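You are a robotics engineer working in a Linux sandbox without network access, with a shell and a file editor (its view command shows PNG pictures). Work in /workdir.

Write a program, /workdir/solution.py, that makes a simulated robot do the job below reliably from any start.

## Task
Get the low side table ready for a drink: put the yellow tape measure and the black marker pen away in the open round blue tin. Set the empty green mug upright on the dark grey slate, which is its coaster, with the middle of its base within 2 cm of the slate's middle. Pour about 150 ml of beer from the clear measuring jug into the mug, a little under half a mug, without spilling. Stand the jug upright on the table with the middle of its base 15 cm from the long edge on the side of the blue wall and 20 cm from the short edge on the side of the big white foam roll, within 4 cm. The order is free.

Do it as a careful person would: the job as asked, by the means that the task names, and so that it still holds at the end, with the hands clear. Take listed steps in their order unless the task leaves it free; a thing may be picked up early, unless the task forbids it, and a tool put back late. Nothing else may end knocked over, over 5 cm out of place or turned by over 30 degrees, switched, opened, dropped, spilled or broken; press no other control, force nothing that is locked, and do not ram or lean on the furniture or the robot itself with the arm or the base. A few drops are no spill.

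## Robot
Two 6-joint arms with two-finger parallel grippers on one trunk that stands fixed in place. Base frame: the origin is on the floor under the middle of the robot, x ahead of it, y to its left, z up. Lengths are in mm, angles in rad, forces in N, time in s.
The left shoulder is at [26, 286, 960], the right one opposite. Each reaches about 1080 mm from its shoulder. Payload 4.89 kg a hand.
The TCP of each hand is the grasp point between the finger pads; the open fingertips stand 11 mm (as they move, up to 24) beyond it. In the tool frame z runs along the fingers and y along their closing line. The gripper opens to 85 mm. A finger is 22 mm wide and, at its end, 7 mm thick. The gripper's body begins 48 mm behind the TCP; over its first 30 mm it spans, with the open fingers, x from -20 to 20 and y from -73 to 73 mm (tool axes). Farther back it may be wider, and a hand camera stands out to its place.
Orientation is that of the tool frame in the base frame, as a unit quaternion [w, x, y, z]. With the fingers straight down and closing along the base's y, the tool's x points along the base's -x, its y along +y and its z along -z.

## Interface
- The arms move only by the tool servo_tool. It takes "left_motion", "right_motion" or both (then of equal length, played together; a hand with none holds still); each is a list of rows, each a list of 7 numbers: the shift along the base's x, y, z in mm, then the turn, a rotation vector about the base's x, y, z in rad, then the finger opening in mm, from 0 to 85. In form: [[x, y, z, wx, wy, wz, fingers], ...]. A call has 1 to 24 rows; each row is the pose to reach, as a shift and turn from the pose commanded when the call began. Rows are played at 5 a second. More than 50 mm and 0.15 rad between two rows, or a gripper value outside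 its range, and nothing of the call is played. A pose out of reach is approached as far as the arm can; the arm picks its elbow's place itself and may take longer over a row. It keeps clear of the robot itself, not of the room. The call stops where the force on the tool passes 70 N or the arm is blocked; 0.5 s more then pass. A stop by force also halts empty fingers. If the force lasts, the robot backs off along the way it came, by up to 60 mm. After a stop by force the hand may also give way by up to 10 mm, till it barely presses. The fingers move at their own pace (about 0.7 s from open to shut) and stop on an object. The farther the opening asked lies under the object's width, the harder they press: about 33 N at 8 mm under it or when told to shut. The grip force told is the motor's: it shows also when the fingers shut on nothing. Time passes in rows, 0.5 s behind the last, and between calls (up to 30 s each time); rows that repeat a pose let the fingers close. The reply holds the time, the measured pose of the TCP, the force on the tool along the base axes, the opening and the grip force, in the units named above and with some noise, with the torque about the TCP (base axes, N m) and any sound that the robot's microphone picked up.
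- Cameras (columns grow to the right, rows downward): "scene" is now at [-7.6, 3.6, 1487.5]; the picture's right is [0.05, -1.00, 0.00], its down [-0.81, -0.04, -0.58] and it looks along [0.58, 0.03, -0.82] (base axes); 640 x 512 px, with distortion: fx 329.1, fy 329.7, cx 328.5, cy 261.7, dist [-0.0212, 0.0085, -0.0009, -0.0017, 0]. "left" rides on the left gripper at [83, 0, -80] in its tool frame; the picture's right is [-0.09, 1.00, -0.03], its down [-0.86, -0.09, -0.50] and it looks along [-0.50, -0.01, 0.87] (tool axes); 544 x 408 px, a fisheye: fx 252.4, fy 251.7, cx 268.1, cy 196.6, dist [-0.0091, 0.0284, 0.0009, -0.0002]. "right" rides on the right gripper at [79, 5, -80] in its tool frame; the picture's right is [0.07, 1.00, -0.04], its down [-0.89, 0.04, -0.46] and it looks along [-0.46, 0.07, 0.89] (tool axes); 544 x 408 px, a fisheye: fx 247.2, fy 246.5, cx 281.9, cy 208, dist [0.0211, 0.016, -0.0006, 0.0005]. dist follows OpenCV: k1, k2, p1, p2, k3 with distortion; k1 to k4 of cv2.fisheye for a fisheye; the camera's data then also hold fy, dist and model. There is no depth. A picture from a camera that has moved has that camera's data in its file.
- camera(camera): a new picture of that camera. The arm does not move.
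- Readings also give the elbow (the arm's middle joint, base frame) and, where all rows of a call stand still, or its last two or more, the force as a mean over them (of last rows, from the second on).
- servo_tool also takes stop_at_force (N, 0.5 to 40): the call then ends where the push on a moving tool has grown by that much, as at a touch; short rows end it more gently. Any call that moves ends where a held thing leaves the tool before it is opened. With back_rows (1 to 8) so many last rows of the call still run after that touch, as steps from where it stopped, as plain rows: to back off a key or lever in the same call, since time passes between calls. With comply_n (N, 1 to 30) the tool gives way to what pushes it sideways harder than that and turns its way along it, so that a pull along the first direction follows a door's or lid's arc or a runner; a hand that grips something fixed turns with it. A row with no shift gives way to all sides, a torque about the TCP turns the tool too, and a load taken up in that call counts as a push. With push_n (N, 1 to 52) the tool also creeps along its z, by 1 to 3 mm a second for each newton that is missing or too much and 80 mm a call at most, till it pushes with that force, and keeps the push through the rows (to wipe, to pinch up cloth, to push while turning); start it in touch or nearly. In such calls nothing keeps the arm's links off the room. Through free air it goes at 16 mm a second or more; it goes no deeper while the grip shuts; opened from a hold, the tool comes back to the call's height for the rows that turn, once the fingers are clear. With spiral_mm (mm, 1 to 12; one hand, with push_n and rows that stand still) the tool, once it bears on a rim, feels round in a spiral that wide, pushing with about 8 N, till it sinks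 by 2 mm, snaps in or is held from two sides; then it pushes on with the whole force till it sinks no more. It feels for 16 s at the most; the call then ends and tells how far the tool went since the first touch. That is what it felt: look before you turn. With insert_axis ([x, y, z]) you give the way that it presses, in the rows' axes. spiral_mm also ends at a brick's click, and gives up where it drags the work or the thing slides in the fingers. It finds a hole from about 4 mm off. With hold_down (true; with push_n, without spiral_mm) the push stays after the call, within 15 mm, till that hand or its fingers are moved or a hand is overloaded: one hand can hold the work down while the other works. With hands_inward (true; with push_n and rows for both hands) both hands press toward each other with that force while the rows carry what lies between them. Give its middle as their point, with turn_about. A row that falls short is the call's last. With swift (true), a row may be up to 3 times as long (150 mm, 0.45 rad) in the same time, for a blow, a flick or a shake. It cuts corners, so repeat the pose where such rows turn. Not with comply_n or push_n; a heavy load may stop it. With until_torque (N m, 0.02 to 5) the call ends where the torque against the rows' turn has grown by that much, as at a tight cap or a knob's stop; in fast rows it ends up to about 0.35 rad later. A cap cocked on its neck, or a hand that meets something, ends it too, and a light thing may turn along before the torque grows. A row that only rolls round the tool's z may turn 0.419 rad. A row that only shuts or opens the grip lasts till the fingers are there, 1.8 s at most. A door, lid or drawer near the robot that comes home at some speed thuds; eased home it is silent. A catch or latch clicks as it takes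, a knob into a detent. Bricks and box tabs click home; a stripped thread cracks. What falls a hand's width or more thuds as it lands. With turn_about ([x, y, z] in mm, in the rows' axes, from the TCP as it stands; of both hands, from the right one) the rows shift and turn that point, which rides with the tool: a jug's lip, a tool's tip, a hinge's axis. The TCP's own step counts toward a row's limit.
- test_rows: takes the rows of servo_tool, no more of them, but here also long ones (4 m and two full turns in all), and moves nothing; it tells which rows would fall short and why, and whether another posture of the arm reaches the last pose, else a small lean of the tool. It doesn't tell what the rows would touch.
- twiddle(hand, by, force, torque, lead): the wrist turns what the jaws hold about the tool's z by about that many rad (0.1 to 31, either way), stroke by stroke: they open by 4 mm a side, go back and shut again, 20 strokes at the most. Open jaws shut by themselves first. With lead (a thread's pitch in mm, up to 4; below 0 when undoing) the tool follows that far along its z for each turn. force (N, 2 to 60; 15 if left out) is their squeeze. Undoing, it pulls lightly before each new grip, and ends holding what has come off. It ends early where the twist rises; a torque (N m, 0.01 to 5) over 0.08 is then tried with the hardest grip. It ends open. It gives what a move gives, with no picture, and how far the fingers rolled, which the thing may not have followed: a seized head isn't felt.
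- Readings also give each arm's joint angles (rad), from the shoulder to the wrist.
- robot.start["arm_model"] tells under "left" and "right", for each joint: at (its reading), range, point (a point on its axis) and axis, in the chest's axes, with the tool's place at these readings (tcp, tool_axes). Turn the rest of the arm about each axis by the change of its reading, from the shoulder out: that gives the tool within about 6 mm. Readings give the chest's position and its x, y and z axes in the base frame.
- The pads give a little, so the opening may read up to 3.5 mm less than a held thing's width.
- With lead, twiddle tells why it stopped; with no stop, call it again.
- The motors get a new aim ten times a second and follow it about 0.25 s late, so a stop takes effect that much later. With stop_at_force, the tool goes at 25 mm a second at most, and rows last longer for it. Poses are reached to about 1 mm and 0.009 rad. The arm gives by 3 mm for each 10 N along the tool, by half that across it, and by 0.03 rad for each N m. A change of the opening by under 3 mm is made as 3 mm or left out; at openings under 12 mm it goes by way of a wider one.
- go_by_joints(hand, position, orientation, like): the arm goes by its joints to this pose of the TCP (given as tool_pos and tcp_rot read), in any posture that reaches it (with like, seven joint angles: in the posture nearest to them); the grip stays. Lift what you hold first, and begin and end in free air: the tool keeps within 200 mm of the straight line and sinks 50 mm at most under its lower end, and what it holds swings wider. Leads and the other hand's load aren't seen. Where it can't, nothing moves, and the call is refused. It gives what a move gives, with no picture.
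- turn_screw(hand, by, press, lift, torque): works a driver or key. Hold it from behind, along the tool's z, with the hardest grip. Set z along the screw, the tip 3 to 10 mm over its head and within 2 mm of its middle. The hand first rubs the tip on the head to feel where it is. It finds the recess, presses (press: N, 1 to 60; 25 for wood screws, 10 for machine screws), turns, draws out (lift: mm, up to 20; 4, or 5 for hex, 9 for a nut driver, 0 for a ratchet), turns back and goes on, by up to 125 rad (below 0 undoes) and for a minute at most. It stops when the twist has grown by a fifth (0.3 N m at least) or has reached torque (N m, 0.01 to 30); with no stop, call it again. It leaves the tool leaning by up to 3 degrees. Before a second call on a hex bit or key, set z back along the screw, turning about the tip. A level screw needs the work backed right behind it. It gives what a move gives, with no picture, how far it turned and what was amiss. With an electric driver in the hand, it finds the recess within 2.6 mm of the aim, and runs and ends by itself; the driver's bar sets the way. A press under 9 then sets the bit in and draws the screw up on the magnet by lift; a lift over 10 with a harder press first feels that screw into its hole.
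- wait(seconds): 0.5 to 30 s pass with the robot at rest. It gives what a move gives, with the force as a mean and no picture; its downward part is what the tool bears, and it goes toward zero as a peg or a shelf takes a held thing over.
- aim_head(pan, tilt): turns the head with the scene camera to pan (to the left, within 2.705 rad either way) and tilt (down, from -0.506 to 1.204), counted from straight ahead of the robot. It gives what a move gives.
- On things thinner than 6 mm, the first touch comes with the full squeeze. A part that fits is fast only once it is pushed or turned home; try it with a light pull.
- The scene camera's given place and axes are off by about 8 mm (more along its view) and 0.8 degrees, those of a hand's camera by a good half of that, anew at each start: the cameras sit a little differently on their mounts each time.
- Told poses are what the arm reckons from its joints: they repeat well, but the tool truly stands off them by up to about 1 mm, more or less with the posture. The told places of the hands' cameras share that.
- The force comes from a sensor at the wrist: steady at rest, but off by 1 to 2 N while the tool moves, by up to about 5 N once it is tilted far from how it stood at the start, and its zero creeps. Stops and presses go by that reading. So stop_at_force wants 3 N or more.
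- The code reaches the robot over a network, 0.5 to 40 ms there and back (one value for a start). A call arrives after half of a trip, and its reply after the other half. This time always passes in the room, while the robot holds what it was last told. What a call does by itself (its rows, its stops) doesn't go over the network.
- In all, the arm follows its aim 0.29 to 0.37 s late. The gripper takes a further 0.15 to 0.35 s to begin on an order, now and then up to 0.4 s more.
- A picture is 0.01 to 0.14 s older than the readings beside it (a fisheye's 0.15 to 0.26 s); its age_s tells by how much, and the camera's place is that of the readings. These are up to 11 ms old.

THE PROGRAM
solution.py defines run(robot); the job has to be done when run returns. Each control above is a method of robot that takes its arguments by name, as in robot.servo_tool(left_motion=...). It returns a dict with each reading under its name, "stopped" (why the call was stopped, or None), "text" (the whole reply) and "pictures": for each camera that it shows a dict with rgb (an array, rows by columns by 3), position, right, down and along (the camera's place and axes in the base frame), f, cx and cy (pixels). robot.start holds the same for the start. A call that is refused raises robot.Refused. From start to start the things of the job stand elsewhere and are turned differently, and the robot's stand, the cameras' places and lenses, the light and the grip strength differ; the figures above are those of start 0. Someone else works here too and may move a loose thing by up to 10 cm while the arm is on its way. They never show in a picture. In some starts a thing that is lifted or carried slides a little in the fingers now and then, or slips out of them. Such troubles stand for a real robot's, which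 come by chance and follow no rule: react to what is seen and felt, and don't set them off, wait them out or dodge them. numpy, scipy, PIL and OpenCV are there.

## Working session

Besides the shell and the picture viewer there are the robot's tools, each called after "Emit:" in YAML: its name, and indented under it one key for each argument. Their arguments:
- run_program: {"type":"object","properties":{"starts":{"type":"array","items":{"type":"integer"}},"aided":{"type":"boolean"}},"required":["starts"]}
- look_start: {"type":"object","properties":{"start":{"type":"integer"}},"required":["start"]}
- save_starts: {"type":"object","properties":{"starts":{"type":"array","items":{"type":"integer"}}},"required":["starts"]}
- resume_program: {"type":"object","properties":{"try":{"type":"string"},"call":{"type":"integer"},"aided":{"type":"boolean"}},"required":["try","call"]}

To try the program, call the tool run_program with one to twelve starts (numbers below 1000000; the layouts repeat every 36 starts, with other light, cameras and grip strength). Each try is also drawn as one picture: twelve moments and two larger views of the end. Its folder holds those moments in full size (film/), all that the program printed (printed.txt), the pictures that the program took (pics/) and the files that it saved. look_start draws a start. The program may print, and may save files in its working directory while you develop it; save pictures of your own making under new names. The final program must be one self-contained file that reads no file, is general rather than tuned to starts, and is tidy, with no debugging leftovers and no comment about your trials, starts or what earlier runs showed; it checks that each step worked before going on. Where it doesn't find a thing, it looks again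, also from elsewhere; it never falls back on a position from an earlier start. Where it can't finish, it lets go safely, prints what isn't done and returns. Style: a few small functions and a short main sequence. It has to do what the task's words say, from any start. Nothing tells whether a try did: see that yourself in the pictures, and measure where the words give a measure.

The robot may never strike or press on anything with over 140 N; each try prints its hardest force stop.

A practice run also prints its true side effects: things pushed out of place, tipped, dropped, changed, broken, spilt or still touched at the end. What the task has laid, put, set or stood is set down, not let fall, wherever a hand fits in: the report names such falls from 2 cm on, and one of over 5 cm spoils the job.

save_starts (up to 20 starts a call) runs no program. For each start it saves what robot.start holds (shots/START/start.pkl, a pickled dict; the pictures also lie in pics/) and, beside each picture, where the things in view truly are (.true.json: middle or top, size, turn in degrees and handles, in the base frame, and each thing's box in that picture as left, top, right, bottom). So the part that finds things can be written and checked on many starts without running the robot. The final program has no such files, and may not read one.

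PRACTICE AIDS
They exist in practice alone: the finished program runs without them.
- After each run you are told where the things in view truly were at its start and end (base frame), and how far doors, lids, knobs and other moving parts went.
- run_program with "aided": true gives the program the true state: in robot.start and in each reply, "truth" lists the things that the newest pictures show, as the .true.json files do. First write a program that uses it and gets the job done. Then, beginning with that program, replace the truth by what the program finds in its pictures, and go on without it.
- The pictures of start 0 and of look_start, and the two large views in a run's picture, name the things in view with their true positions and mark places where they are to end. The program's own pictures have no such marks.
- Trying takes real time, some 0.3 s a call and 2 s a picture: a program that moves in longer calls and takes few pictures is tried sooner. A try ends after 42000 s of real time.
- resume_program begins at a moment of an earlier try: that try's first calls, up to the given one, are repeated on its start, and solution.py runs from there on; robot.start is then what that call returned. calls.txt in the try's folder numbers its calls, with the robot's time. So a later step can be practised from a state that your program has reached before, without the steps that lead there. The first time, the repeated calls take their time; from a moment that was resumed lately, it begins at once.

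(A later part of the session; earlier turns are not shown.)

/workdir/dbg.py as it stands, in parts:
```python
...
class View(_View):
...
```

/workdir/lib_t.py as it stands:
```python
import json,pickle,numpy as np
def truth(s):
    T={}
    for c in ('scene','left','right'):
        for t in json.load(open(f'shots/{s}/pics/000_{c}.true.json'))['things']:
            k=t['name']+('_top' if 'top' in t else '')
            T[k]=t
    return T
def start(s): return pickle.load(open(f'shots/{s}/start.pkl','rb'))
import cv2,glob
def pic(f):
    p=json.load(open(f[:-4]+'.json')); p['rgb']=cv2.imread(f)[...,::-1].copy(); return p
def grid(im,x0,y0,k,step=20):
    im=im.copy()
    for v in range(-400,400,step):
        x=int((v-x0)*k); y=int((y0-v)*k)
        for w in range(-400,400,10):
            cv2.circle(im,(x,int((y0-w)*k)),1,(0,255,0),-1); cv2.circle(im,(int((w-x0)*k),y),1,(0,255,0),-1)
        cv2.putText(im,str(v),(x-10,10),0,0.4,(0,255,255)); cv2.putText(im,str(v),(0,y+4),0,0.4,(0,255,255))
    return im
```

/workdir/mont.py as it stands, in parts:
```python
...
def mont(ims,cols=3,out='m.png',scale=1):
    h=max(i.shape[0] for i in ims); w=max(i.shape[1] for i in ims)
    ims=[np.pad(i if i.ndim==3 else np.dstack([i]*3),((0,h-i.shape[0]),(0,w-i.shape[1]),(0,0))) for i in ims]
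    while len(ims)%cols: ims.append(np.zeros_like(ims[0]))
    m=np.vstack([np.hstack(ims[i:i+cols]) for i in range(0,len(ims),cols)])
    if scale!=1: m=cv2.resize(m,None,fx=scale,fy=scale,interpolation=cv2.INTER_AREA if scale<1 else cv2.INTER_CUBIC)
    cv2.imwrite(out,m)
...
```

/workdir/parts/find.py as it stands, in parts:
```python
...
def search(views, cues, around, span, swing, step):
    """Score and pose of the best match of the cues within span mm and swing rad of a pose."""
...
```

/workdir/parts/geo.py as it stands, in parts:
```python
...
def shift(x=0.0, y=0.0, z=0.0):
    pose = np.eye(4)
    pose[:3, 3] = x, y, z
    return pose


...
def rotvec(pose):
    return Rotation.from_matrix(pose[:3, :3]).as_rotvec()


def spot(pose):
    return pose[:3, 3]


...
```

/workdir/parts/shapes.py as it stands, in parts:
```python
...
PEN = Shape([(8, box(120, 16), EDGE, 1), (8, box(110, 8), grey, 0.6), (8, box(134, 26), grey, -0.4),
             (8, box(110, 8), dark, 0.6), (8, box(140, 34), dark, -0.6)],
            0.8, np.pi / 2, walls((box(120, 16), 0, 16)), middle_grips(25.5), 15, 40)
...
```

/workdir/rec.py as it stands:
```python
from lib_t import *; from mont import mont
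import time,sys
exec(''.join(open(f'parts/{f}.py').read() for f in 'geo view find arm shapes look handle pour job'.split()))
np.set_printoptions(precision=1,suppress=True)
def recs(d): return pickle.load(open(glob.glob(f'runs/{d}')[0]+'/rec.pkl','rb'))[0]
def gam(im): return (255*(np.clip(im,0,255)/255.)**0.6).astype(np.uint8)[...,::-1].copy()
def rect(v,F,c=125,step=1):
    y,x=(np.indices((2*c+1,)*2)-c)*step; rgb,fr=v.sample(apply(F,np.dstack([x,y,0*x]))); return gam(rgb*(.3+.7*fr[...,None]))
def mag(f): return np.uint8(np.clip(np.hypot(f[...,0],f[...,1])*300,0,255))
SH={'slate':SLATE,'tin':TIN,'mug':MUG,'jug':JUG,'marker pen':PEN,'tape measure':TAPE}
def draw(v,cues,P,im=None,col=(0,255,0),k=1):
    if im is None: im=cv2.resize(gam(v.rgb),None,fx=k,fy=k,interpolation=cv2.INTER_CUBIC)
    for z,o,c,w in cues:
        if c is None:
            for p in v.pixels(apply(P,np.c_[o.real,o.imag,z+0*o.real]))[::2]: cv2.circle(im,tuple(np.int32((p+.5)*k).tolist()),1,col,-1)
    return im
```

Emit:
run_program:
  starts: [720,734,739,741,743,744,745,746,747,751,752]

```text
start 720: the program ran to its end; ended at 1049 s after 589 calls; force stops 0; side effects: none; picture: runs/021_start720/film.png
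truly, at the start (base frame, mm): tape measure middle [578.0, 86.0, 478.0], turned 1.0 degrees; biscuit tin middle [834.0, 12.0, 483.0], turned -5.0 degrees; marker pen middle [575.0, -243.0, 449.0], turned -5.0 degrees; mug middle [581.0, -371.0, 488.0], turned -5.0 degrees; slate top [557.0, -26.0, 450.0], turned 174.0 degrees; measuring jug middle [801.0, -245.0, 513.0], turned 83.0 degrees; low side table top [759.0, -52.0, 441.0], turned -5.0 degrees; plastic strip coil middle [711.0, 188.0, 480.0], turned -51.0 degrees; tape measure lock middle [533.0, 85.0, 481.0], slid to 0.1 (shut 0.0, open 8.0); torch button middle [581.0, 243.0, 478.0], slid to -0.0 (shut 0.0, open 2.0); marker cap middle [573.0, -292.0, 449.0], turned -5.0 degrees; packing foam roll middle [526.0, -697.0, 453.0], turned -5.0 degrees; orange torch middle [582.0, 237.0, 460.0], turned 95.0 degrees; slate middle [557.0, -26.0, 445.0], turned 174.0 degrees; dark cabinet left door middle [831.0, 485.0, 827.0], turned to 0.0 degrees (shut 0.0, open 100.0); lid middle [931.0, 205.0, 458.0], turned -5.0 degrees
truly, at the end (base frame, mm): tape measure middle [806.0, 33.0, 482.0], turned -90.0 degrees; biscuit tin middle [834.0, 12.0, 483.0], turned -5.0 degrees; marker pen middle [843.0, 18.0, 453.0], turned -1.0 degrees; mug middle [535.0, -24.0, 497.0], turned 169.0 degrees; slate top [557.0, -26.0, 450.0], turned 174.0 degrees; measuring jug middle [868.0, -200.0, 513.0], turned 87.0 degrees; low side table top [759.0, -52.0, 441.0], turned -5.0 degrees
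truly, parts that move: tape measure lock slides from 0 (shut) to 8 (open) mm: 0.1 at the start, 0.1 to 0.1 on the way, 0.1 at the end; torch button slides from 0 (shut) to 2 (open) mm: -0 at the start, -0 to -0 on the way, -0 at the end; dark cabinet left door turns from 0 (shut) to 100 (open) degrees: 0 at the start, 0 to 0 on the way, 0 at the end; tool case lid turns from 0 (shut) to 105 (open) degrees: -0 at the start, -0 to -0 on the way, -0 at the end; dark cabinet right door turns from 0 (shut) to 100 (open) degrees: 0 at the start, 0 to 0 on the way, 0 at the end; kitchen spray trigger turns from 0 (shut) to 19 (open) degrees: -0 at the start, -0 to -0 on the way, -0 at the end; receiver carton flap turns from 0 (shut) to 150 (open) degrees: 16.5 at the start, 16.5 to 16.5 on the way, 16.5 at the end
set mug on slate: the mug has been moved
159.6 PICK mug right lean 0 w 5.9; 180.1 SET [-0.  -0.3  0.8] w 5.9
260.0 PICK marker pen left lean 17 w 14.7; 275.2 SET [-0.1  0.  -1.9] w 14.7
354.0 PICK tape measure left lean 17 w 38.1; 373.1 SET [-0.4  0.   0.5] w 38.1
level 49.25 level 50.75 ml 357 dz 1.4
pour beer: the jug has been moved
level 49.0 level 50.75 ml 356 dz 1.4
553.8 PICK jug right lean 4 w 5.3; 566.2 TIP 52.8 67.8 side -15
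566.2 slide [-5.5 -2.2  3.5] [-0.5  0.5 -3.4] tilt 0.7 None
570.2 slide [-1.1 -1.   0. ] [-0.3 -0.1  0.8] tilt 52.3 None
574.3 slide [0.2 3.4 1.6] [-3.1  2.  -1.3] tilt 63.3 None
580.4 slide [ 1.3 -2.6 -1.4] [-0.4 -0.1  2.4] tilt 0.4 None
598.0 SET [ 1.4 -0.3  2.3] w 4.4
level 30.25 level 33.75 ml 214 dz 0.7
656.2 locate 130 marker pen 0.72 None 
759.8 locate 370 marker pen 0.69 None 
826.8 locate 370 mug 0.60 None 
826.8 locate 370 jug 0.32 None 
826.8 locate 370 marker pen 0.48 None 
put pen away: the marker pen is not to be seen
917.8 locate 370 marker pen 0.68 None 
993.9 locate 370 marker pen 0.72 None 
put pen away: the marker pen is not to be seen
done: set mug on slate
NOT DONE: put pen away
done: put tape away
done: pour beer
done: stand jug aside

start 734: the program ran to its end; ended at 700 s after 463 calls; force stops 0; side effects: none; picture: runs/021_start734/film.png
truly, at the start (base frame, mm): tape measure middle [532.0, 79.0, 478.0], turned -176.0 degrees; biscuit tin middle [805.0, 55.0, 484.0], turned -3.0 degrees; marker pen middle [552.0, -207.0, 449.0], turned -3.0 degrees; mug middle [671.0, -320.0, 489.0], turned -3.0 degrees; slate top [571.0, -40.0, 450.0], turned -162.0 degrees; measuring jug middle [767.0, -171.0, 514.0], turned -7.0 degrees; low side table top [731.0, -11.0, 441.0], turned -3.0 degrees; dark cabinet left door middle [791.0, 527.0, 828.0], turned to 0.0 degrees (shut 0.0, open 100.0); plastic strip coil middle [649.0, 264.0, 483.0], turned -56.0 degrees; marker cap middle [551.0, -255.0, 450.0], turned -3.0 degrees; tape measure lock middle [577.0, 82.0, 481.0], slid to 0.1 (shut 0.0, open 8.0); torch button middle [544.0, 281.0, 479.0], slid to -0.0 (shut 0.0, open 2.0)
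truly, at the end (base frame, mm): tape measure middle [779.0, 55.0, 482.0], turned -86.0 degrees; biscuit tin middle [805.0, 55.0, 484.0], turned -3.0 degrees; mug middle [554.0, -40.0, 498.0], turned 179.0 degrees; measuring jug middle [865.0, -176.0, 514.0], turned -4.0 degrees; low side table top [731.0, -11.0, 441.0], turned -3.0 degrees
truly, parts that move: dark cabinet left door turns from 0 (shut) to 100 (open) degrees: 0 at the start, 0 to 0 on the way, 0 at the end; tape measure lock slides from 0 (shut) to 8 (open) mm: 0.1 at the start, 0.1 to 0.1 on the way, 0.1 at the end; torch button slides from 0 (shut) to 2 (open) mm: -0 at the start, -0 to -0 on the way, -0 at the end; tool case lid turns from 0 (shut) to 105 (open) degrees: -0 at the start, -0 to -0 on the way, -0 at the end; kitchen spray trigger turns from 0 (shut) to 19 (open) degrees: -0 at the start, -0 to -0 on the way, -0 at the end; dark cabinet right door turns from 0 (shut) to 100 (open) degrees: 0 at the start, 0 to 0 on the way, 0 at the end; measuring tape slides from 0 (shut) to 204 (open) mm: -0 at the start, -0 to -0 on the way, -0 at the end
113.8 PICK mug right lean 0 w 6.4; 137.6 SET [-0.5  0.   0.7] w 6.4
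231.2 PICK marker pen left lean 0 w 14.7; 248.5 SET [ 0.4  0.3 -0.5] w 14.7
327.1 PICK tape measure left lean 0 w 38.1; 346.4 SET [-0.5 -0.5  0.2] w 38.1
level 47.75 level 49.5 ml 346 dz -0.7
443.4 PICK jug right lean 4 w 3.5; pour beer: the mug has been moved
455.7 SET [0.1 0.2 6.2] w 2.9
level 48.0 level 48.75 ml 344 dz -0.7
522.6 PICK jug right lean 4 w 3.5; 528.3 TIP 53.3 68.4 side -25
528.3 slide [ 1.4  1.7 -0.8] [-0.7  0.2 -1.4] tilt 0.8 None
532.4 slide [-0.1  2.1  2.6] [-1.9  1.1 -0.8] tilt 52.1 None
536.4 slide [1.1 0.6 1.1] [-0.2  0.6 -0.3] tilt 65.2 None
542.5 slide [-0.2 -1.8 -4.9] [0.  0.1 1.8] tilt 0.1 None
549.2 SET [-0.7  0.7  4.6] w 3.2
level 29.5 level 31.75 ml 204 dz -1.4
done: set mug on slate
done: put pen away
done: put tape away
done: pour beer
done: stand jug aside

start 739: the program ran to its end; ended at 620 s after 402 calls; force stops 0; side effects: none; picture: runs/021_start739/film.png
truly, at the start (base frame, mm): tape measure middle [457.0, 142.0, 486.0], turned -60.0 degrees; biscuit tin middle [766.0, 113.0, 492.0], turned 2.0 degrees; marker pen middle [539.0, -172.0, 457.0], turned 2.0 degrees; mug middle [700.0, -42.0, 497.0], turned 2.0 degrees; slate top [493.0, -11.0, 458.0], turned 18.0 degrees; measuring jug middle [762.0, -185.0, 522.0], turned -2.0 degrees; low side table top [699.0, 40.0, 449.0], turned 2.0 degrees; plastic strip coil middle [583.0, 229.0, 488.0], turned -37.0 degrees; marker cap middle [544.0, -220.0, 458.0], turned 2.0 degrees; tape measure lock middle [435.0, 181.0, 489.0], slid to 0.1 (shut 0.0, open 8.0); torch button middle [458.0, 314.0, 487.0], slid to -0.0 (shut 0.0, open 2.0); orange torch middle [455.0, 307.0, 469.0], turned 70.0 degrees; slate middle [493.0, -11.0, 454.0], turned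 18.0 degrees; lid middle [839.0, 315.0, 466.0], turned 2.0 degrees; dark cabinet left door middle [706.0, 581.0, 836.0], turned to 0.0 degrees (shut 0.0, open 100.0); packing foam roll middle [545.0, -628.0, 454.0], turned 2.0 degrees
truly, at the end (base frame, mm): tape measure middle [749.0, 100.0, 490.0], turned -60.0 degrees; biscuit tin middle [766.0, 113.0, 492.0], turned 2.0 degrees; marker pen middle [780.0, 128.0, 461.0], turned 26.0 degrees; mug middle [476.0, -13.0, 506.0], turned 179.0 degrees; slate top [493.0, -11.0, 458.0], turned 18.0 degrees; measuring jug middle [848.0, -112.0, 522.0], turned -2.0 degrees; low side table top [699.0, 40.0, 449.0], turned 2.0 degrees; dark cabinet left door middle [706.0, 581.0, 836.0], turned to 0.0 degrees (shut 0.0, open 100.0)
truly, parts that move: tape measure lock slides from 0 (shut) to 8 (open) mm: 0.1 at the start, 0.1 to 0.1 on the way, 0.1 at the end; torch button slides from 0 (shut) to 2 (open) mm: -0 at the start, -0 to -0 on the way, -0 at the end; dark cabinet left door turns from 0 (shut) to 100 (open) degrees: 0 at the start, 0 to 0 on the way, 0 at the end; dark cabinet right door turns from 0 (shut) to 100 (open) degrees: 0 at the start, 0 to 0 on the way, 0 at the end; measuring tape slides from 0 (shut) to 204 (open) mm: -0 at the start, -0 to -0 on the way, -0 at the end; kitchen spray trigger turns from 0 (shut) to 19 (open) degrees: -0 at the start, -0 to -0 on the way, -0 at the end; tool case lid turns from 0 (shut) to 105 (open) degrees: -0 at the start, -0 to -0 on the way, -0 at the end
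112.6 PICK mug right lean 0 w 6.3; 132.8 SET [-0.4 -0.4  1.1] w 6.3
226.4 PICK marker pen left lean 17 w 14.7; 241.9 SET [-0.2 -0.  -3.5] w 14.7
324.2 PICK tape measure left lean 0 w 38.1; 340.7 SET [ 0.1 -0.2  8. ] w 38.1
level 47.25 level 51.25 ml 351 dz 2.1
438.1 PICK jug right lean 4 w 3.3; 445.2 TIP 53.0 68.2 side -15
445.2 slide [-0.4 -3.1 -3.6] [-1.   0.1  2.1] tilt 1.1 None
449.3 slide [0.9 4.3 0. ] [-2.1  1.8 -2.6] tilt 50.7 None
453.4 slide [ 0.3 -0.7  1.3] [-0.   0.4  0.8] tilt 65.2 None
459.9 slide [-0.3 -0.2 -0.2] [ 0.1 -0.3 -0.2] tilt 0.2 None
468.0 SET [-0.8 -0.   6.5] w 2.7
level 28.75 level 32.0 ml 202 dz 1.4
done: set mug on slate
done: put pen away
done: put tape away
done: pour beer
done: stand jug aside

start 741: the program ran to its end; ended at 621 s after 404 calls; force stops 0; side effects: none; picture: runs/021_start741/film.png
truly, at the start (base frame, mm): tape measure middle [565.0, 114.0, 481.0], turned -32.0 degrees; biscuit tin middle [801.0, 30.0, 486.0], turned -3.0 degrees; marker pen middle [548.0, -231.0, 452.0], turned -3.0 degrees; mug middle [793.0, -371.0, 491.0], turned -3.0 degrees; slate top [571.0, -53.0, 453.0], turned 10.0 degrees; measuring jug middle [760.0, -238.0, 516.0], turned -3.0 degrees; low side table top [727.0, -35.0, 444.0], turned -3.0 degrees; tape measure lock middle [527.0, 138.0, 484.0], slid to 0.1 (shut 0.0, open 8.0); plastic strip coil middle [693.0, 187.0, 484.0], turned 9.0 degrees; slate middle [571.0, -53.0, 448.0], turned 10.0 degrees; marker cap middle [548.0, -280.0, 452.0], turned -3.0 degrees; orange torch middle [527.0, 267.0, 463.0], turned 50.0 degrees
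truly, at the end (base frame, mm): tape measure middle [785.0, 17.0, 485.0], turned -61.0 degrees; biscuit tin middle [801.0, 30.0, 486.0], turned -3.0 degrees; mug middle [554.0, -53.0, 500.0], turned 177.0 degrees; measuring jug middle [860.0, -203.0, 516.0], turned -6.0 degrees; low side table top [727.0, -35.0, 444.0], turned -3.0 degrees
truly, parts that move: tape measure lock slides from 0 (shut) to 8 (open) mm: 0.1 at the start, 0.1 to 0.1 on the way, 0.1 at the end; dark cabinet left door turns from 0 (shut) to 100 (open) degrees: 0 at the start, 0 to 0 on the way, 0 at the end; torch button slides from 0 (shut) to 2 (open) mm: -0 at the start, -0 to -0 on the way, -0 at the end; tool case lid turns from 0 (shut) to 105 (open) degrees: -0 at the start, -0 to -0 on the way, -0 at the end; kitchen spray trigger turns from 0 (shut) to 19 (open) degrees: -0 at the start, -0 to -0 on the way, -0 at the end; dark cabinet right door turns from 0 (shut) to 100 (open) degrees: 0 at the start, 0 to 0 on the way, 0 at the end; measuring tape slides from 0 (shut) to 204 (open) mm: -0 at the start, -0 to -0 on the way, -0 at the end
108.3 PICK mug right lean 0 w 6.5; 135.4 SET [-1.  -0.2  0.4] w 6.5
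229.9 PICK marker pen left lean 17 w 14.8; 245.2 SET [-0.4 -0.1 -1.4] w 14.8
325.1 PICK tape measure left lean 0 w 37.9; 341.4 SET [-0.3  0.3  0.4] w 37.9
level 48.5 level 51.25 ml 356 dz 0.7
438.3 PICK jug right lean 4 w 3.6; 444.3 TIP 52.8 67.9 side -25
444.3 slide [-0.7 -1.1  1.8] [-0.9  0.2  0.7] tilt 1.0 None
448.4 slide [2.1 1.8 4.9] [-2.9  2.2 -0.3] tilt 50.5 None
452.5 slide [0.9 0.8 0.7] [-0.1  0.5 -0.7] tilt 64.7 None
458.7 slide [-0.9 -3.6 -0.5] [-0.5 -0.   3. ] tilt 0.3 None
465.8 SET [ 0.  -0.2  2.1] w 3.6
level 29.5 level 33.5 ml 210 dz 0.7
done: set mug on slate
done: put pen away
done: put tape away
done: pour beer
done: stand jug aside

start 743: the program ran to its end; ended at 649 s after 409 calls; force stops 0; side effects: none; picture: runs/021_start743/film.png
truly, at the start (base frame, mm): tape measure middle [590.0, 233.0, 478.0], turned -64.0 degrees; biscuit tin middle [816.0, 183.0, 484.0], turned 3.0 degrees; marker pen middle [552.0, -90.0, 449.0], turned 3.0 degrees; mug middle [560.0, -210.0, 489.0], turned 3.0 degrees; slate top [500.0, 55.0, 450.0], turned 19.0 degrees; measuring jug middle [779.0, -112.0, 514.0], turned -91.0 degrees; low side table top [710.0, 123.0, 441.0], turned 3.0 degrees; tape measure lock middle [571.0, 273.0, 481.0], slid to 0.1 (shut 0.0, open 8.0); plastic strip coil middle [636.0, 342.0, 481.0], turned -45.0 degrees; torch button middle [491.0, 370.0, 479.0], slid to -0.0 (shut 0.0, open 2.0); orange torch middle [495.0, 365.0, 461.0], turned 134.0 degrees; packing foam roll middle [563.0, -547.0, 457.0], turned 3.0 degrees; dark cabinet left door middle [711.0, 665.0, 828.0], turned to 0.0 degrees (shut 0.0, open 100.0); marker cap middle [557.0, -139.0, 450.0], turned 3.0 degrees; spray head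 middle [794.0, -591.0, 393.0], turned -161.0 degrees; lid middle [847.0, 400.0, 458.0], turned 3.0 degrees
truly, at the end (base frame, mm): tape measure middle [798.0, 173.0, 482.0], turned -65.0 degrees; biscuit tin middle [816.0, 183.0, 484.0], turned 3.0 degrees; mug middle [483.0, 54.0, 498.0], turned -176.0 degrees; slate top [500.0, 55.0, 450.0], turned 19.0 degrees; measuring jug middle [844.0, -47.0, 514.0], turned -92.0 degrees; low side table top [710.0, 123.0, 441.0], turned 3.0 degrees
truly, parts that move: tape measure lock slides from 0 (shut) to 8 (open) mm: 0.1 at the start, 0.1 to 0.1 on the way, 0.1 at the end; torch button slides from 0 (shut) to 2 (open) mm: -0 at the start, -0 to -0 on the way, -0 at the end; dark cabinet left door turns from 0 (shut) to 100 (open) degrees: 0 at the start, 0 to 0 on the way, 0 at the end; tool case lid turns from 0 (shut) to 105 (open) degrees: -0 at the start, -0 to -0 on the way, -0 at the end; dark cabinet right door turns from 0 (shut) to 100 (open) degrees: 0 at the start, 0 to 0 on the way, 0 at the end; kitchen spray trigger turns from 0 (shut) to 19 (open) degrees: -0 at the start, -0 to -0 on the way, -0 at the end; measuring tape slides from 0 (shut) to 204 (open) mm: -0 at the start, -0 to -0 on the way, -0 at the end
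128.8 PICK mug right lean 0 w 6.4; 149.2 SET [-0.7 -0.6  0.6] w 6.4
244.7 PICK marker pen left lean 0 w 14.8; 261.0 SET [ 0.4 -1.   0.5] w 14.8
344.1 PICK tape measure left lean 17 w 38.0; 359.9 SET [-0.4  0.1  0.7] w 38.0
level 50.0 level 50.5 ml 359 dz -0.7
458.2 PICK jug right lean 4 w 3.6; 468.6 TIP 52.7 67.7 side -15
468.6 slide [-0.8 -1.3  1.4] [-0.8  0.2  1.1] tilt 0.9 None
472.8 slide [3.2 3.3 4.7] [-3.3  2.6 -1.7] tilt 49.7 None
476.9 slide [-0.4  0.4  0.6] [ 0.1  0.3 -0.6] tilt 64.8 None
483.1 slide [-0.1 -1.1 -1.1] [-0.5 -0.1  1.4] tilt 0.4 None
494.9 SET [-1.  -0.1  1.3] w 3.6
level 30.5 level 30.25 ml 202 dz 0.0
done: set mug on slate
done: put pen away
done: put tape away
done: pour beer
done: stand jug aside

start 744: the program ran to its end; ended at 939 s after 522 calls; force stops 0; side effects: none; picture: runs/021_start744/film.png
truly, at the start (base frame, mm): tape measure middle [537.0, 227.0, 469.0], turned 102.0 degrees; biscuit tin middle [860.0, 122.0, 475.0], turned -1.0 degrees; marker pen middle [620.0, -152.0, 441.0], turned -1.0 degrees; mug middle [830.0, -279.0, 480.0], turned -1.0 degrees; slate top [617.0, 46.0, 441.0], turned -174.0 degrees; measuring jug middle [832.0, -148.0, 505.0], turned -1.0 degrees; low side table top [789.0, 52.0, 432.0], turned -1.0 degrees; plastic strip coil middle [729.0, 310.0, 474.0], turned 43.0 degrees; torch button middle [565.0, 350.0, 470.0], slid to -0.0 (shut 0.0, open 2.0); tape measure lock middle [546.0, 183.0, 472.0], slid to 0.1 (shut 0.0, open 8.0); orange torch middle [570.0, 345.0, 452.0], turned 134.0 degrees; packing foam roll middle [604.0, -608.0, 444.0], turned -1.0 degrees; measuring tape middle [540.0, 214.0, 438.0], slid to -0.0 (shut 0.0, open 204.0); dark cabinet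 left door middle [822.0, 593.0, 819.0], turned to 0.0 degrees (shut 0.0, open 100.0); marker cap middle [622.0, -200.0, 441.0], turned 0.0 degrees; slate middle [617.0, 46.0, 437.0], turned -174.0 degrees
truly, at the end (base frame, mm): tape measure middle [840.0, 121.0, 473.0], turned 102.0 degrees; biscuit tin middle [860.0, 122.0, 475.0], turned -1.0 degrees; mug middle [600.0, 44.0, 489.0], turned 178.0 degrees; slate top [617.0, 46.0, 441.0], turned -174.0 degrees; measuring jug middle [924.0, -122.0, 505.0], turned -60.0 degrees; low side table top [789.0, 52.0, 432.0], turned -1.0 degrees
truly, parts that move: torch button slides from 0 (shut) to 2 (open) mm: -0 at the start, -0 to -0 on the way, -0 at the end; tape measure lock slides from 0 (shut) to 8 (open) mm: 0.1 at the start, 0.1 to 0.1 on the way, 0.1 at the end; measuring tape slides from 0 (shut) to 204 (open) mm: -0 at the start, -0 to -0 on the way, -0 at the end; dark cabinet left door turns from 0 (shut) to 100 (open) degrees: 0 at the start, 0 to 0 on the way, 0 at the end; tool case lid turns from 0 (shut) to 105 (open) degrees: -0 at the start, -0 to -0 on the way, -0 at the end; dark cabinet right door turns from 0 (shut) to 100 (open) degrees: 0 at the start, 0 to 0 on the way, 0 at the end; kitchen spray trigger turns from 0 (shut) to 19 (open) degrees: -0 at the start, -0 to -0 on the way, -0 at the end
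116.7 PICK mug right lean 0 w 6.5; 143.3 SET [ 0.3 -0.4  0.8] w 6.5
239.9 PICK marker pen left lean 17 w 14.9; 255.2 SET [0.3 0.3 0.1] w 14.9
336.7 PICK tape measure left lean 0 w 38.1; 353.6 SET [ 0.5 -0.2  0.6] w 38.1
level 50.75 level 51.0 ml 364 dz 0.0
450.0 PICK jug right lean 4 w 3.5; 455.8 TIP 52.5 67.5 side -25
455.8 slide [ 0.3 -0.5  2.5] [-0.7 -0.  -0.2] tilt 0.8 None
459.9 slide [-0.  -0.6  1.4] [-0.8  0.6  0.3] tilt 51.5 None
464.0 slide [-0.5  0.5  1.6] [-0.1  0.3 -0.8] tilt 64.0 None
470.2 slide [ 0.5  0.3 -2. ] [-1.1  0.1  0.9] tilt 1.2 None
478.7 SET [-0.2  0.1  2.6] w 3.5
level 32.5 level 32.5 ml 218 dz 1.4
542.0 locate 130 marker pen 0.75 None 
636.0 locate 370 marker pen 0.69 None 
707.3 locate 370 marker pen 0.66 None 
put pen away: the marker pen is not to be seen
811.1 locate 370 marker pen 0.71 None 
885.7 locate 370 marker pen 0.70 None 
put pen away: the marker pen is not to be seen
done: set mug on slate
NOT DONE: put pen away
done: put tape away
done: pour beer
done: stand jug aside

start 745: the program ran to its end; ended at 627 s after 402 calls; force stops 0; side effects: none; picture: runs/021_start745/film.png
truly, at the start (base frame, mm): tape measure middle [470.0, 230.0, 475.0], turned 71.0 degrees; biscuit tin middle [782.0, 169.0, 480.0], turned 2.0 degrees; marker pen middle [554.0, -114.0, 446.0], turned 2.0 degrees; mug middle [661.0, -240.0, 485.0], turned 2.0 degrees; slate top [528.0, 26.0, 447.0], turned -11.0 degrees; measuring jug middle [809.0, -162.0, 510.0], turned -89.0 degrees; low side table top [714.0, 97.0, 438.0], turned 2.0 degrees; plastic strip coil middle [632.0, 305.0, 478.0], turned 48.0 degrees; tape measure lock middle [456.0, 188.0, 478.0], slid to 0.1 (shut 0.0, open 8.0); marker cap middle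 [557.0, -163.0, 446.0], turned 2.0 degrees; measuring tape middle [466.0, 217.0, 443.0], slid to -0.0 (shut 0.0, open 204.0)
truly, at the end (base frame, mm): tape measure middle [760.0, 169.0, 479.0], turned 102.0 degrees; biscuit tin middle [782.0, 169.0, 480.0], turned 2.0 degrees; mug middle [511.0, 27.0, 494.0], turned -173.0 degrees; slate top [528.0, 26.0, 447.0], turned -11.0 degrees; measuring jug middle [847.0, -75.0, 510.0], turned -90.0 degrees; low side table top [714.0, 97.0, 438.0], turned 2.0 degrees
truly, parts that move: tape measure lock slides from 0 (shut) to 8 (open) mm: 0.1 at the start, 0.1 to 0.1 on the way, 0.1 at the end; measuring tape slides from 0 (shut) to 204 (open) mm: -0 at the start, -0 to -0 on the way, -0 at the end; torch button slides from 0 (shut) to 2 (open) mm: -0 at the start, -0 to -0 on the way, -0 at the end; kitchen spray trigger turns from 0 (shut) to 19 (open) degrees: -0 at the start, -0 to -0 on the way, -0 at the end; dark cabinet left door turns from 0 (shut) to 100 (open) degrees: 0 at the start, 0 to 0 on the way, 0 at the end; dark cabinet right door turns from 0 (shut) to 100 (open) degrees: 0 at the start, 0 to 0 on the way, 0 at the end
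109.6 PICK mug right lean 0 w 5.9; 130.3 SET [-0.1  0.5  0.6] w 5.9
222.7 PICK marker pen left lean 17 w 14.8; 238.2 SET [-0.4 -0.4 -1.2] w 14.8
321.6 PICK tape measure left lean 0 w 38.1; 338.5 SET [ 0.1 -0.1  0.6] w 38.1
level 47.5 level 49.75 ml 346 dz 0.7
438.0 PICK jug right lean 4 w 3.1; 448.0 TIP 53.3 68.4 side -15
448.0 slide [-2.3 -3.2 -0. ] [-0.8  0.   2.3] tilt 0.9 None
452.1 slide [1.2 2.3 0.2] [-0.2  0.6 -1.2] tilt 52.3 None
456.2 slide [0.4 0.9 0.4] [ 0.2  0.1 -0.6] tilt 65.7 None
462.5 slide [-2.1 -3.4 -1.1] [ 0.1 -0.5  2.4] tilt 0.6 None
473.8 SET [ 0.   0.4 -0.7] w 3.1
level 28.75 level 30.25 ml 195 dz -1.4
done: set mug on slate
done: put pen away
done: put tape away
done: pour beer
done: stand jug aside

start 746: the program ran to its end; ended at 622 s after 406 calls; force stops 0; side effects: none; picture: runs/021_start746/film.png
truly, at the start (base frame, mm): tape measure middle [660.0, 127.0, 467.0], turned -6.0 degrees; biscuit tin middle [844.0, 95.0, 473.0], turned -3.0 degrees; marker pen middle [592.0, -169.0, 438.0], turned -3.0 degrees; mug middle [682.0, -205.0, 478.0], turned -3.0 degrees; slate top [612.0, 13.0, 439.0], turned 135.0 degrees; measuring jug middle [837.0, -217.0, 503.0], turned -104.0 degrees; low side table top [770.0, 28.0, 430.0], turned -3.0 degrees; plastic strip coil middle [709.0, 262.0, 467.0], turned 31.0 degrees; tape measure lock middle [616.0, 132.0, 470.0], slid to 0.1 (shut 0.0, open 8.0); marker cap middle [592.0, -217.0, 439.0], turned -3.0 degrees; torch button middle [549.0, 348.0, 468.0], slid to -0.0 (shut 0.0, open 2.0); orange torch middle [546.0, 342.0, 450.0], turned 65.0 degrees; dark cabinet left door middle [826.0, 567.0, 817.0], turned to 0.0 degrees (shut 0.0, open 100.0); slate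 middle [612.0, 13.0, 435.0], turned 135.0 degrees; packing foam roll middle [557.0, -623.0, 445.0], turned -3.0 degrees; lid middle [934.0, 290.0, 447.0], turned -3.0 degrees
truly, at the end (base frame, mm): tape measure middle [826.0, 84.0, 471.0], turned -67.0 degrees; biscuit tin middle [844.0, 95.0, 473.0], turned -3.0 degrees; marker pen middle [861.0, 106.0, 442.0], turned 20.0 degrees; mug middle [594.0, 13.0, 487.0], turned -180.0 degrees; slate top [612.0, 13.0, 439.0], turned 135.0 degrees; measuring jug middle [886.0, -153.0, 503.0], turned -104.0 degrees; low side table top [770.0, 28.0, 430.0], turned -3.0 degrees
truly, parts that move: tape measure lock slides from 0 (shut) to 8 (open) mm: 0.1 at the start, 0.1 to 0.1 on the way, 0.1 at the end; torch button slides from 0 (shut) to 2 (open) mm: -0 at the start, -0 to -0 on the way, -0 at the end; dark cabinet left door turns from 0 (shut) to 100 (open) degrees: 0 at the start, 0 to 0 on the way, 0 at the end; tool case lid turns from 0 (shut) to 105 (open) degrees: -0 at the start, -0 to -0 on the way, -0 at the end; dark cabinet right door turns from 0 (shut) to 100 (open) degrees: 0 at the start, 0 to 0 on the way, 0 at the end; measuring tape slides from 0 (shut) to 204 (open) mm: -0 at the start, -0 to -0 on the way, -0 at the end; kitchen spray trigger turns from 0 (shut) to 19 (open) degrees: -0 at the start, -0 to -0 on the way, -0 at the end
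114.8 PICK mug right lean 0 w 6.4; 134.8 SET [ 0.1 -0.6  0.9] w 6.4
229.6 PICK marker pen left lean 17 w 14.8; 244.8 SET [-0.1  0.2 -1. ] w 14.8
319.8 PICK tape measure left lean 0 w 38.4; 337.0 SET [ 0.1 -0.3  0.6] w 38.4
level 48.5 level 50.75 ml 354 dz 1.4
432.2 PICK jug right lean 4 w 3.2; 442.1 TIP 52.9 68.0 side -25
442.1 slide [-1.1 -1.7  1.3] [-0.7 -0.1  1. ] tilt 0.7 None
446.2 slide [0.7 2.1 0.2] [ 0.1 -0.  -2. ] tilt 52.9 None
450.2 slide [-1.1 -2.8  1.8] [0.5 0.2 2. ] tilt 65.0 None
456.3 slide [ 0.1  1.4 -2.6] [-0.9  0.1 -0.1] tilt 0.6 None
467.1 SET [-0.   1.1  1. ] w 3.2
level 31.0 level 34.5 ml 220 dz 0.0
done: set mug on slate
done: put pen away
done: put tape away
done: pour beer
done: stand jug aside

start 747: the program ran to its end; ended at 617 s after 401 calls; force stops 0; side effects: none; picture: runs/021_start747/film.png
truly, at the start (base frame, mm): tape measure middle [639.0, 101.0, 485.0], turned -34.0 degrees; biscuit tin middle [814.0, 69.0, 490.0], turned -4.0 degrees; marker pen middle [559.0, -190.0, 456.0], turned -4.0 degrees; mug middle [748.0, -326.0, 495.0], turned -4.0 degrees; slate top [568.0, -13.0, 457.0], turned 12.0 degrees; measuring jug middle [771.0, -199.0, 520.0], turned -4.0 degrees; low side table top [740.0, 4.0, 448.0], turned -4.0 degrees; tape measure lock middle [602.0, 126.0, 488.0], slid to 0.1 (shut 0.0, open 8.0); plastic strip coil middle [689.0, 241.0, 486.0], turned -30.0 degrees; torch button middle [562.0, 280.0, 485.0], slid to -0.0 (shut 0.0, open 2.0); orange torch middle [565.0, 275.0, 467.0], turned 122.0 degrees; slate middle [568.0, -13.0, 452.0], turned 12.0 degrees; marker cap middle [558.0, -239.0, 456.0], turned -4.0 degrees; lid middle [908.0, 263.0, 464.0], turned -4.0 degrees
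truly, at the end (base frame, mm): tape measure middle [795.0, 59.0, 489.0], turned -64.0 degrees; biscuit tin middle [814.0, 69.0, 490.0], turned -4.0 degrees; marker pen middle [830.0, 83.0, 460.0], turned 24.0 degrees; mug middle [550.0, -13.0, 504.0], turned 174.0 degrees; measuring jug middle [872.0, -162.0, 520.0], turned -5.0 degrees; low side table top [740.0, 4.0, 448.0], turned -4.0 degrees
truly, parts that move: tape measure lock slides from 0 (shut) to 8 (open) mm: 0.1 at the start, 0.1 to 0.1 on the way, 0.1 at the end; torch button slides from 0 (shut) to 2 (open) mm: -0 at the start, -0 to -0 on the way, -0 at the end; dark cabinet left door turns from 0 (shut) to 100 (open) degrees: 0 at the start, 0 to 0 on the way, 0 at the end; tool case lid turns from 0 (shut) to 105 (open) degrees: -0 at the start, -0 to -0 on the way, -0 at the end; kitchen spray trigger turns from 0 (shut) to 19 (open) degrees: -0 at the start, -0 to -0 on the way, -0 at the end; dark cabinet right door turns from 0 (shut) to 100 (open) degrees: 0 at the start, 0 to 0 on the way, 0 at the end; measuring tape slides from 0 (shut) to 204 (open) mm: -0 at the start, -0 to -0 on the way, -0 at the end
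111.1 PICK mug right lean 0 w 6.3; 137.6 SET [ 0.  -0.1  2.9] w 6.3
232.2 PICK marker pen left lean 0 w 14.7; 248.3 SET [0.8 0.7 0.6] w 14.7
325.4 PICK tape measure left lean 0 w 38.0; 340.1 SET [-0.1  0.   0.3] w 38.0
level 49.0 level 49.25 ml 350 dz 1.4
436.4 PICK jug right lean 4 w 3.1; 441.9 TIP 53.1 68.2 side -25
441.9 slide [-0.5 -3.   0.5] [-0.6 -0.1  1.4] tilt 0.8 None
446.2 slide [0.7 2.  1.1] [-0.3  0.3 -1.6] tilt 52.5 None
450.4 slide [-0.4  1.9  1.1] [ 0.3  0.4 -1.4] tilt 65.3 None
456.6 slide [ 0.5 -3.8 -1.2] [-0.8 -0.1  3. ] tilt 0.9 None
464.8 SET [ 0.5 -0.7  1.4] w 3.1
level 30.0 level 30.75 ml 202 dz 0.7
done: set mug on slate
done: put pen away
done: put tape away
done: pour beer
done: stand jug aside

start 751: the program ran to its end; ended at 626 s after 408 calls; force stops 0; side effects: none; picture: runs/021_start751/film.png
truly, at the start (base frame, mm): tape measure middle [529.0, 246.0, 479.0], turned 33.0 degrees; biscuit tin middle [799.0, 166.0, 485.0], turned 1.0 degrees; marker pen middle [566.0, -114.0, 450.0], turned 1.0 degrees; mug middle [642.0, -237.0, 490.0], turned 1.0 degrees; slate top [543.0, 95.0, 451.0], turned -16.0 degrees; measuring jug middle [792.0, -86.0, 515.0], turned 78.0 degrees; low side table top [730.0, 95.0, 442.0], turned 1.0 degrees; packing foam roll middle [562.0, -570.0, 427.0], turned 1.0 degrees; marker cap middle [569.0, -162.0, 451.0], turned 1.0 degrees; plastic strip coil middle [639.0, 360.0, 484.0], turned -1.0 degrees; spray head middle [791.0, -622.0, 394.0], turned -163.0 degrees; bottle cap middle [727.0, -669.0, 502.0], turned 25.0 degrees; tape measure lock middle [492.0, 222.0, 482.0], slid to 0.1 (shut 0.0, open 8.0); dark cabinet left door middle [748.0, 636.0, 829.0], turned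 to 0.0 degrees (shut 0.0, open 100.0); kitchen spray trigger middle [825.0, -612.0, 468.0], turned to -0.0 degrees (shut 0.0, open 19.0)
truly, at the end (base frame, mm): tape measure middle [784.0, 152.0, 483.0], turned -58.0 degrees; biscuit tin middle [799.0, 166.0, 485.0], turned 1.0 degrees; marker pen middle [814.0, 178.0, 455.0], turned 28.0 degrees; mug middle [527.0, 94.0, 499.0], turned -176.0 degrees; measuring jug middle [875.0, -66.0, 515.0], turned -7.0 degrees; low side table top [730.0, 95.0, 442.0], turned 1.0 degrees
truly, parts that move: tape measure lock slides from 0 (shut) to 8 (open) mm: 0.1 at the start, 0.1 to 0.1 on the way, 0.1 at the end; dark cabinet left door turns from 0 (shut) to 100 (open) degrees: 0 at the start, 0 to 0 on the way, 0 at the end; kitchen spray trigger turns from 0 (shut) to 19 (open) degrees: -0 at the start, -0 to -0 on the way, -0 at the end; measuring tape slides from 0 (shut) to 204 (open) mm: -0 at the start, -0 to -0 on the way, -0 at the end; torch button slides from 0 (shut) to 2 (open) mm: -0 at the start, -0 to -0 on the way, -0 at the end; dark cabinet right door turns from 0 (shut) to 100 (open) degrees: 0 at the start, 0 to 0 on the way, 0 at the end
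119.3 PICK mug right lean 0 w 6.5; 139.1 SET [ 0.1 -0.2  2.4] w 6.5
231.6 PICK marker pen left lean 0 w 14.8; 247.6 SET [ 0.2 -0.1  0.4] w 14.8
326.1 PICK tape measure left lean 0 w 38.4; 345.2 SET [1.  0.1 0.5] w 38.4
level 50.5 level 50.75 ml 362 dz 0.7
443.8 PICK jug right lean 4 w 4.0; 455.7 TIP 52.5 67.6 side -25
455.7 slide [0.1 0.8 2.1] [-0.4 -0.2 -1.8] tilt 0.7 None
459.9 slide [ 0.  -1.1  1.6] [-0.8  0.9  1.1] tilt 51.0 None
463.9 slide [0.5 2.4 0.8] [-0.   0.6 -2.2] tilt 64.6 None
469.8 slide [ 0.6 -1.5 -0.9] [-0.7 -0.2  1.4] tilt 0.9 None
477.8 SET [0.5 0.6 2.2] w 3.6
level 31.25 level 31.75 ml 210 dz 2.1
done: set mug on slate
done: put pen away
done: put tape away
done: pour beer
done: stand jug aside

start 752: the program ran to its end; ended at 641 s after 406 calls; force stops 0; side effects: none; picture: runs/021_start752/film.png
truly, at the start (base frame, mm): tape measure middle [478.0, 267.0, 484.0], turned 124.0 degrees; biscuit tin middle [800.0, 195.0, 489.0], turned 3.0 degrees; marker pen middle [576.0, -92.0, 455.0], turned 3.0 degrees; mug middle [789.0, -13.0, 494.0], turned 3.0 degrees; slate top [555.0, 119.0, 456.0], turned 33.0 degrees; measuring jug middle [829.0, -168.0, 519.0], turned -84.0 degrees; low side table top [734.0, 122.0, 447.0], turned 3.0 degrees; dark cabinet left door middle [735.0, 664.0, 833.0], turned to 0.0 degrees (shut 0.0, open 100.0); plastic strip coil middle [662.0, 354.0, 487.0], turned 47.0 degrees; torch button middle [547.0, 396.0, 484.0], slid to -0.0 (shut 0.0, open 2.0); orange torch middle [543.0, 390.0, 467.0], turned 52.0 degrees; marker cap middle [581.0, -140.0, 455.0], turned 3.0 degrees; lid middle [871.0, 399.0, 464.0], turned 3.0 degrees; tape measure lock middle [503.0, 230.0, 487.0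], slid to 0.1 (shut 0.0, open 8.0); measuring tape middle [486.0, 256.0, 453.0], slid to -0.0 (shut 0.0, open 204.0); packing foam roll middle [586.0, -548.0, 463.0], turned 3.0 degrees
truly, at the end (base frame, mm): tape measure middle [781.0, 187.0, 488.0], turned 124.0 degrees; biscuit tin middle [800.0, 195.0, 489.0], turned 3.0 degrees; marker pen middle [813.0, 210.0, 459.0], turned 31.0 degrees; mug middle [537.0, 120.0, 503.0], turned -177.0 degrees; slate top [555.0, 119.0, 456.0], turned 33.0 degrees; measuring jug middle [872.0, -44.0, 519.0], turned -86.0 degrees; low side table top [734.0, 122.0, 447.0], turned 3.0 degrees
truly, parts that move: dark cabinet left door turns from 0 (shut) to 100 (open) degrees: 0 at the start, 0 to 0 on the way, 0 at the end; torch button slides from 0 (shut) to 2 (open) mm: -0 at the start, -0 to -0 on the way, -0 at the end; tape measure lock slides from 0 (shut) to 8 (open) mm: 0.1 at the start, 0.1 to 0.1 on the way, 0.1 at the end; measuring tape slides from 0 (shut) to 204 (open) mm: -0 at the start, -0 to -0 on the way, -0 at the end; dark cabinet right door turns from 0 (shut) to 100 (open) degrees: 0 at the start, 0 to 0 on the way, 0 at the end; kitchen spray trigger turns from 0 (shut) to 19 (open) degrees: -0 at the start, -0 to -0 on the way, -0 at the end; tool case lid turns from 0 (shut) to 105 (open) degrees: -0 at the start, -0 to -0 on the way, -0 at the end
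126.9 PICK mug right lean 0 w 6.4; 147.3 SET [-0.2  0.2  0.5] w 6.4
240.1 PICK marker pen left lean 0 w 14.8; 256.4 SET [0.1 0.1 0.3] w 14.8
337.1 PICK tape measure left lean 0 w 38.4; 354.3 SET [-0.   0.   0.2] w 38.0
level 48.25 level 50.0 ml 350 dz 0.0
452.6 PICK jug right lean 4 w 3.2; 462.0 TIP 53.1 68.2 side -25
462.0 slide [-0.2 -1.  -0.2] [-0.9  0.5  0.7] tilt 1.1 None
466.1 slide [ 0.6 -2.   1.3] [-0.2  0.1  1.4] tilt 52.6 None
470.3 slide [0.4 2.6 1. ] [ 1.  -0.1 -2.7] tilt 65.6 None
476.5 slide [-0.7 -0.8 -2. ] [-0.9  0.3  1.3] tilt 1.1 None
487.1 SET [-0.3  0.2 -0.3] w 3.2
level 31.5 level 30.25 ml 206 dz -0.7
done: set mug on slate
done: put pen away
done: put tape away
done: pour beer
done: stand jug aside
```

```bash
cd /workdir && python3 - <<'P'
from rec import *
ims=[]
for d in ('020_start720','021_start720','021_start744'):
    R=recs(d); seen=[]
    for r in R:
        if r[0]=='locate' and r[4]==370 and r[1]=='tin':
            print(d,'table',spot(r[7]),*[np.r_[spot(a[3]),np.degrees(rotvec(a[3]))] for a in (r[2][0],r[2][-1])],len(r[2]))
    print([(r[1],spot(r[6]).round().tolist()) for r in R if r[0]=='locate' and r[1] in('mug','jug','slate') and r[4]==130 and r[6] is not None][:9])
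for d in ('021_start720','021_start744'):
    r=[r for r in recs(d) if r[0]=='locate' and r[1]=='marker pen' and r[6] is None][0]
    V=[View(*a) for a in r[2]]
    ims+=[rect(v,r[3]@shift(z=8),150,0.8) for v in V]
    print([round(float(search([v],PEN.cues,r[3],20,.3,1)[0]),2) for v in V])
for d,n,i in (('021_start720','mug',0),('021_start720','mug',1),('021_start720','jug',0),('021_start720','jug',1),('021_start734','mug',2)):
    r=[r for r in recs(d) if r[0]=='confirm' and r[1]==n][i]; v=View(*r[2][0]); S=SH[n]
    print(d,n,[(round(float(search([v],c,r[3],4,.1,2)[0]),2),round(float(search([v],c,r[3],120,np.pi,2)[0]),2)) for c in (S.cues[:1],S.cues)])
    if i: ims.append(cv2.resize(draw(v,S.cues,r[3]),(400,300)))
mont(ims,3)
P
```

```text
020_start720 table [754.5 -47.9 441.5] [ 0.4  4.6 11.4 -0.1  0.3 -0.6] [ 4.3 -4.1  7.1 -0.1 -0.   0.3] 8
[('slate', [557.0, -27.0, 442.0]), ('mug', [564.0, -369.0, 442.0]), ('slate', [557.0, -27.0, 442.0]), ('mug', [557.0, -24.0, 450.0]), ('slate', [557.0, -28.0, 442.0]), ('mug', [558.0, -26.0, 450.0]), ('jug', [800.0, -260.0, 442.0]), ('slate', [557.0, -27.0, 442.0]), ('mug', [558.0, -25.0, 450.0])]
021_start720 table [754.6 -46.4 443. ] [ 0.4  4.6 11.4 -0.1  0.3 -0.6] [ 6.6 -8.1  0.2 -0.4 -0.   0. ] 8
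021_start720 table [754.6 -46.4 443. ] [ 0.1  2.7 11.1 -0.3  0.3 -0.6] [ 5.5 -4.8  4.  -0.2 -0.1  0.2] 8
021_start720 table [755.6 -45.6 440. ] [-15.1 -23.2  -0.2  -1.7   1.6   1.4] [ 2.9 -4.2  8.5 -0.1 -0.   0.5] 7
021_start720 table [754.5 -47.9 446. ] [-1.9  6.6  1.2 -0.1  0.4 -0.7] [ 3.9 -3.7  5.7 -0.  -0.1  0.6] 7
021_start720 table [754.6 -46.4 441.5] [ 0.1  4.3 12.  -0.1  0.4 -0.7] [ 3.8 -4.4  6.1 -0.1 -0.   0.4] 8
[('slate', [553.0, -26.0, 443.0]), ('mug', [561.0, -374.0, 443.0]), ('slate', [552.0, -26.0, 443.0]), ('mug', [562.0, -375.0, 443.0]), ('slate', [552.0, -26.0, 443.0]), ('mug', [548.0, -23.0, 452.0]), ('slate', [558.0, -27.0, 443.0]), ('mug', [554.0, -26.0, 452.0]), ('jug', [795.0, -259.0, 443.0])]
021_start744 table [786.  57. 431.] [ 1.8  3.4  3.3  0.3  0.2 -0.1] [ 2.7 -0.1 -2.   0.1 -0.1  0.2] 8
021_start744 table [786.  57. 431.] [ 1.5  2.8  1.2  0.2  0.2 -0.2] [ 3.   0.4 -0.1  0.2 -0.   0.2] 8
021_start744 table [786.   58.5 434. ] [ 2.2  3.   1.   0.2  0.2 -0.3] [ 2.7  0.  -0.5  0.2 -0.1  0.2] 8
021_start744 table [786.  57. 432.] [ 2.3  4.8  2.8  0.4  0.2 -0.3] [ 2.9  0.8 -0.1  0.2 -0.   0.2] 8
021_start744 table [786.  57. 431.] [ 1.7  2.9  2.8  0.2  0.2 -0.2] [ 3.2 -0.3 -1.7  0.1 -0.1  0.2] 8
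[('slate', [615.0, 44.0, 431.0]), ('mug', [814.0, -280.0, 431.0]), ('slate', [615.0, 44.0, 431.0]), ('mug', [617.0, 45.0, 440.0]), ('slate', [616.0, 45.0, 431.0]), ('mug', [619.0, 40.0, 440.0]), ('jug', [817.0, -147.0, 431.0]), ('jug', [917.0, -109.0, 431.0]), ('jug', [917.0, -109.0, 431.0])]
[0.8, 0.67, 0.55]
[1.17, 0.87, 0.6]
021_start720 mug [(0.37, 0.75), (0.66, 1.0)]
021_start720 mug [(0.37, 0.77), (0.6, 1.0)]
021_start720 jug [(0.42, 0.49), (0.51, 0.62)]
021_start720 jug [(0.14, 0.27), (0.24, 0.35)]
021_start734 mug [(0.49, 0.58), (0.73, 0.99)]
```

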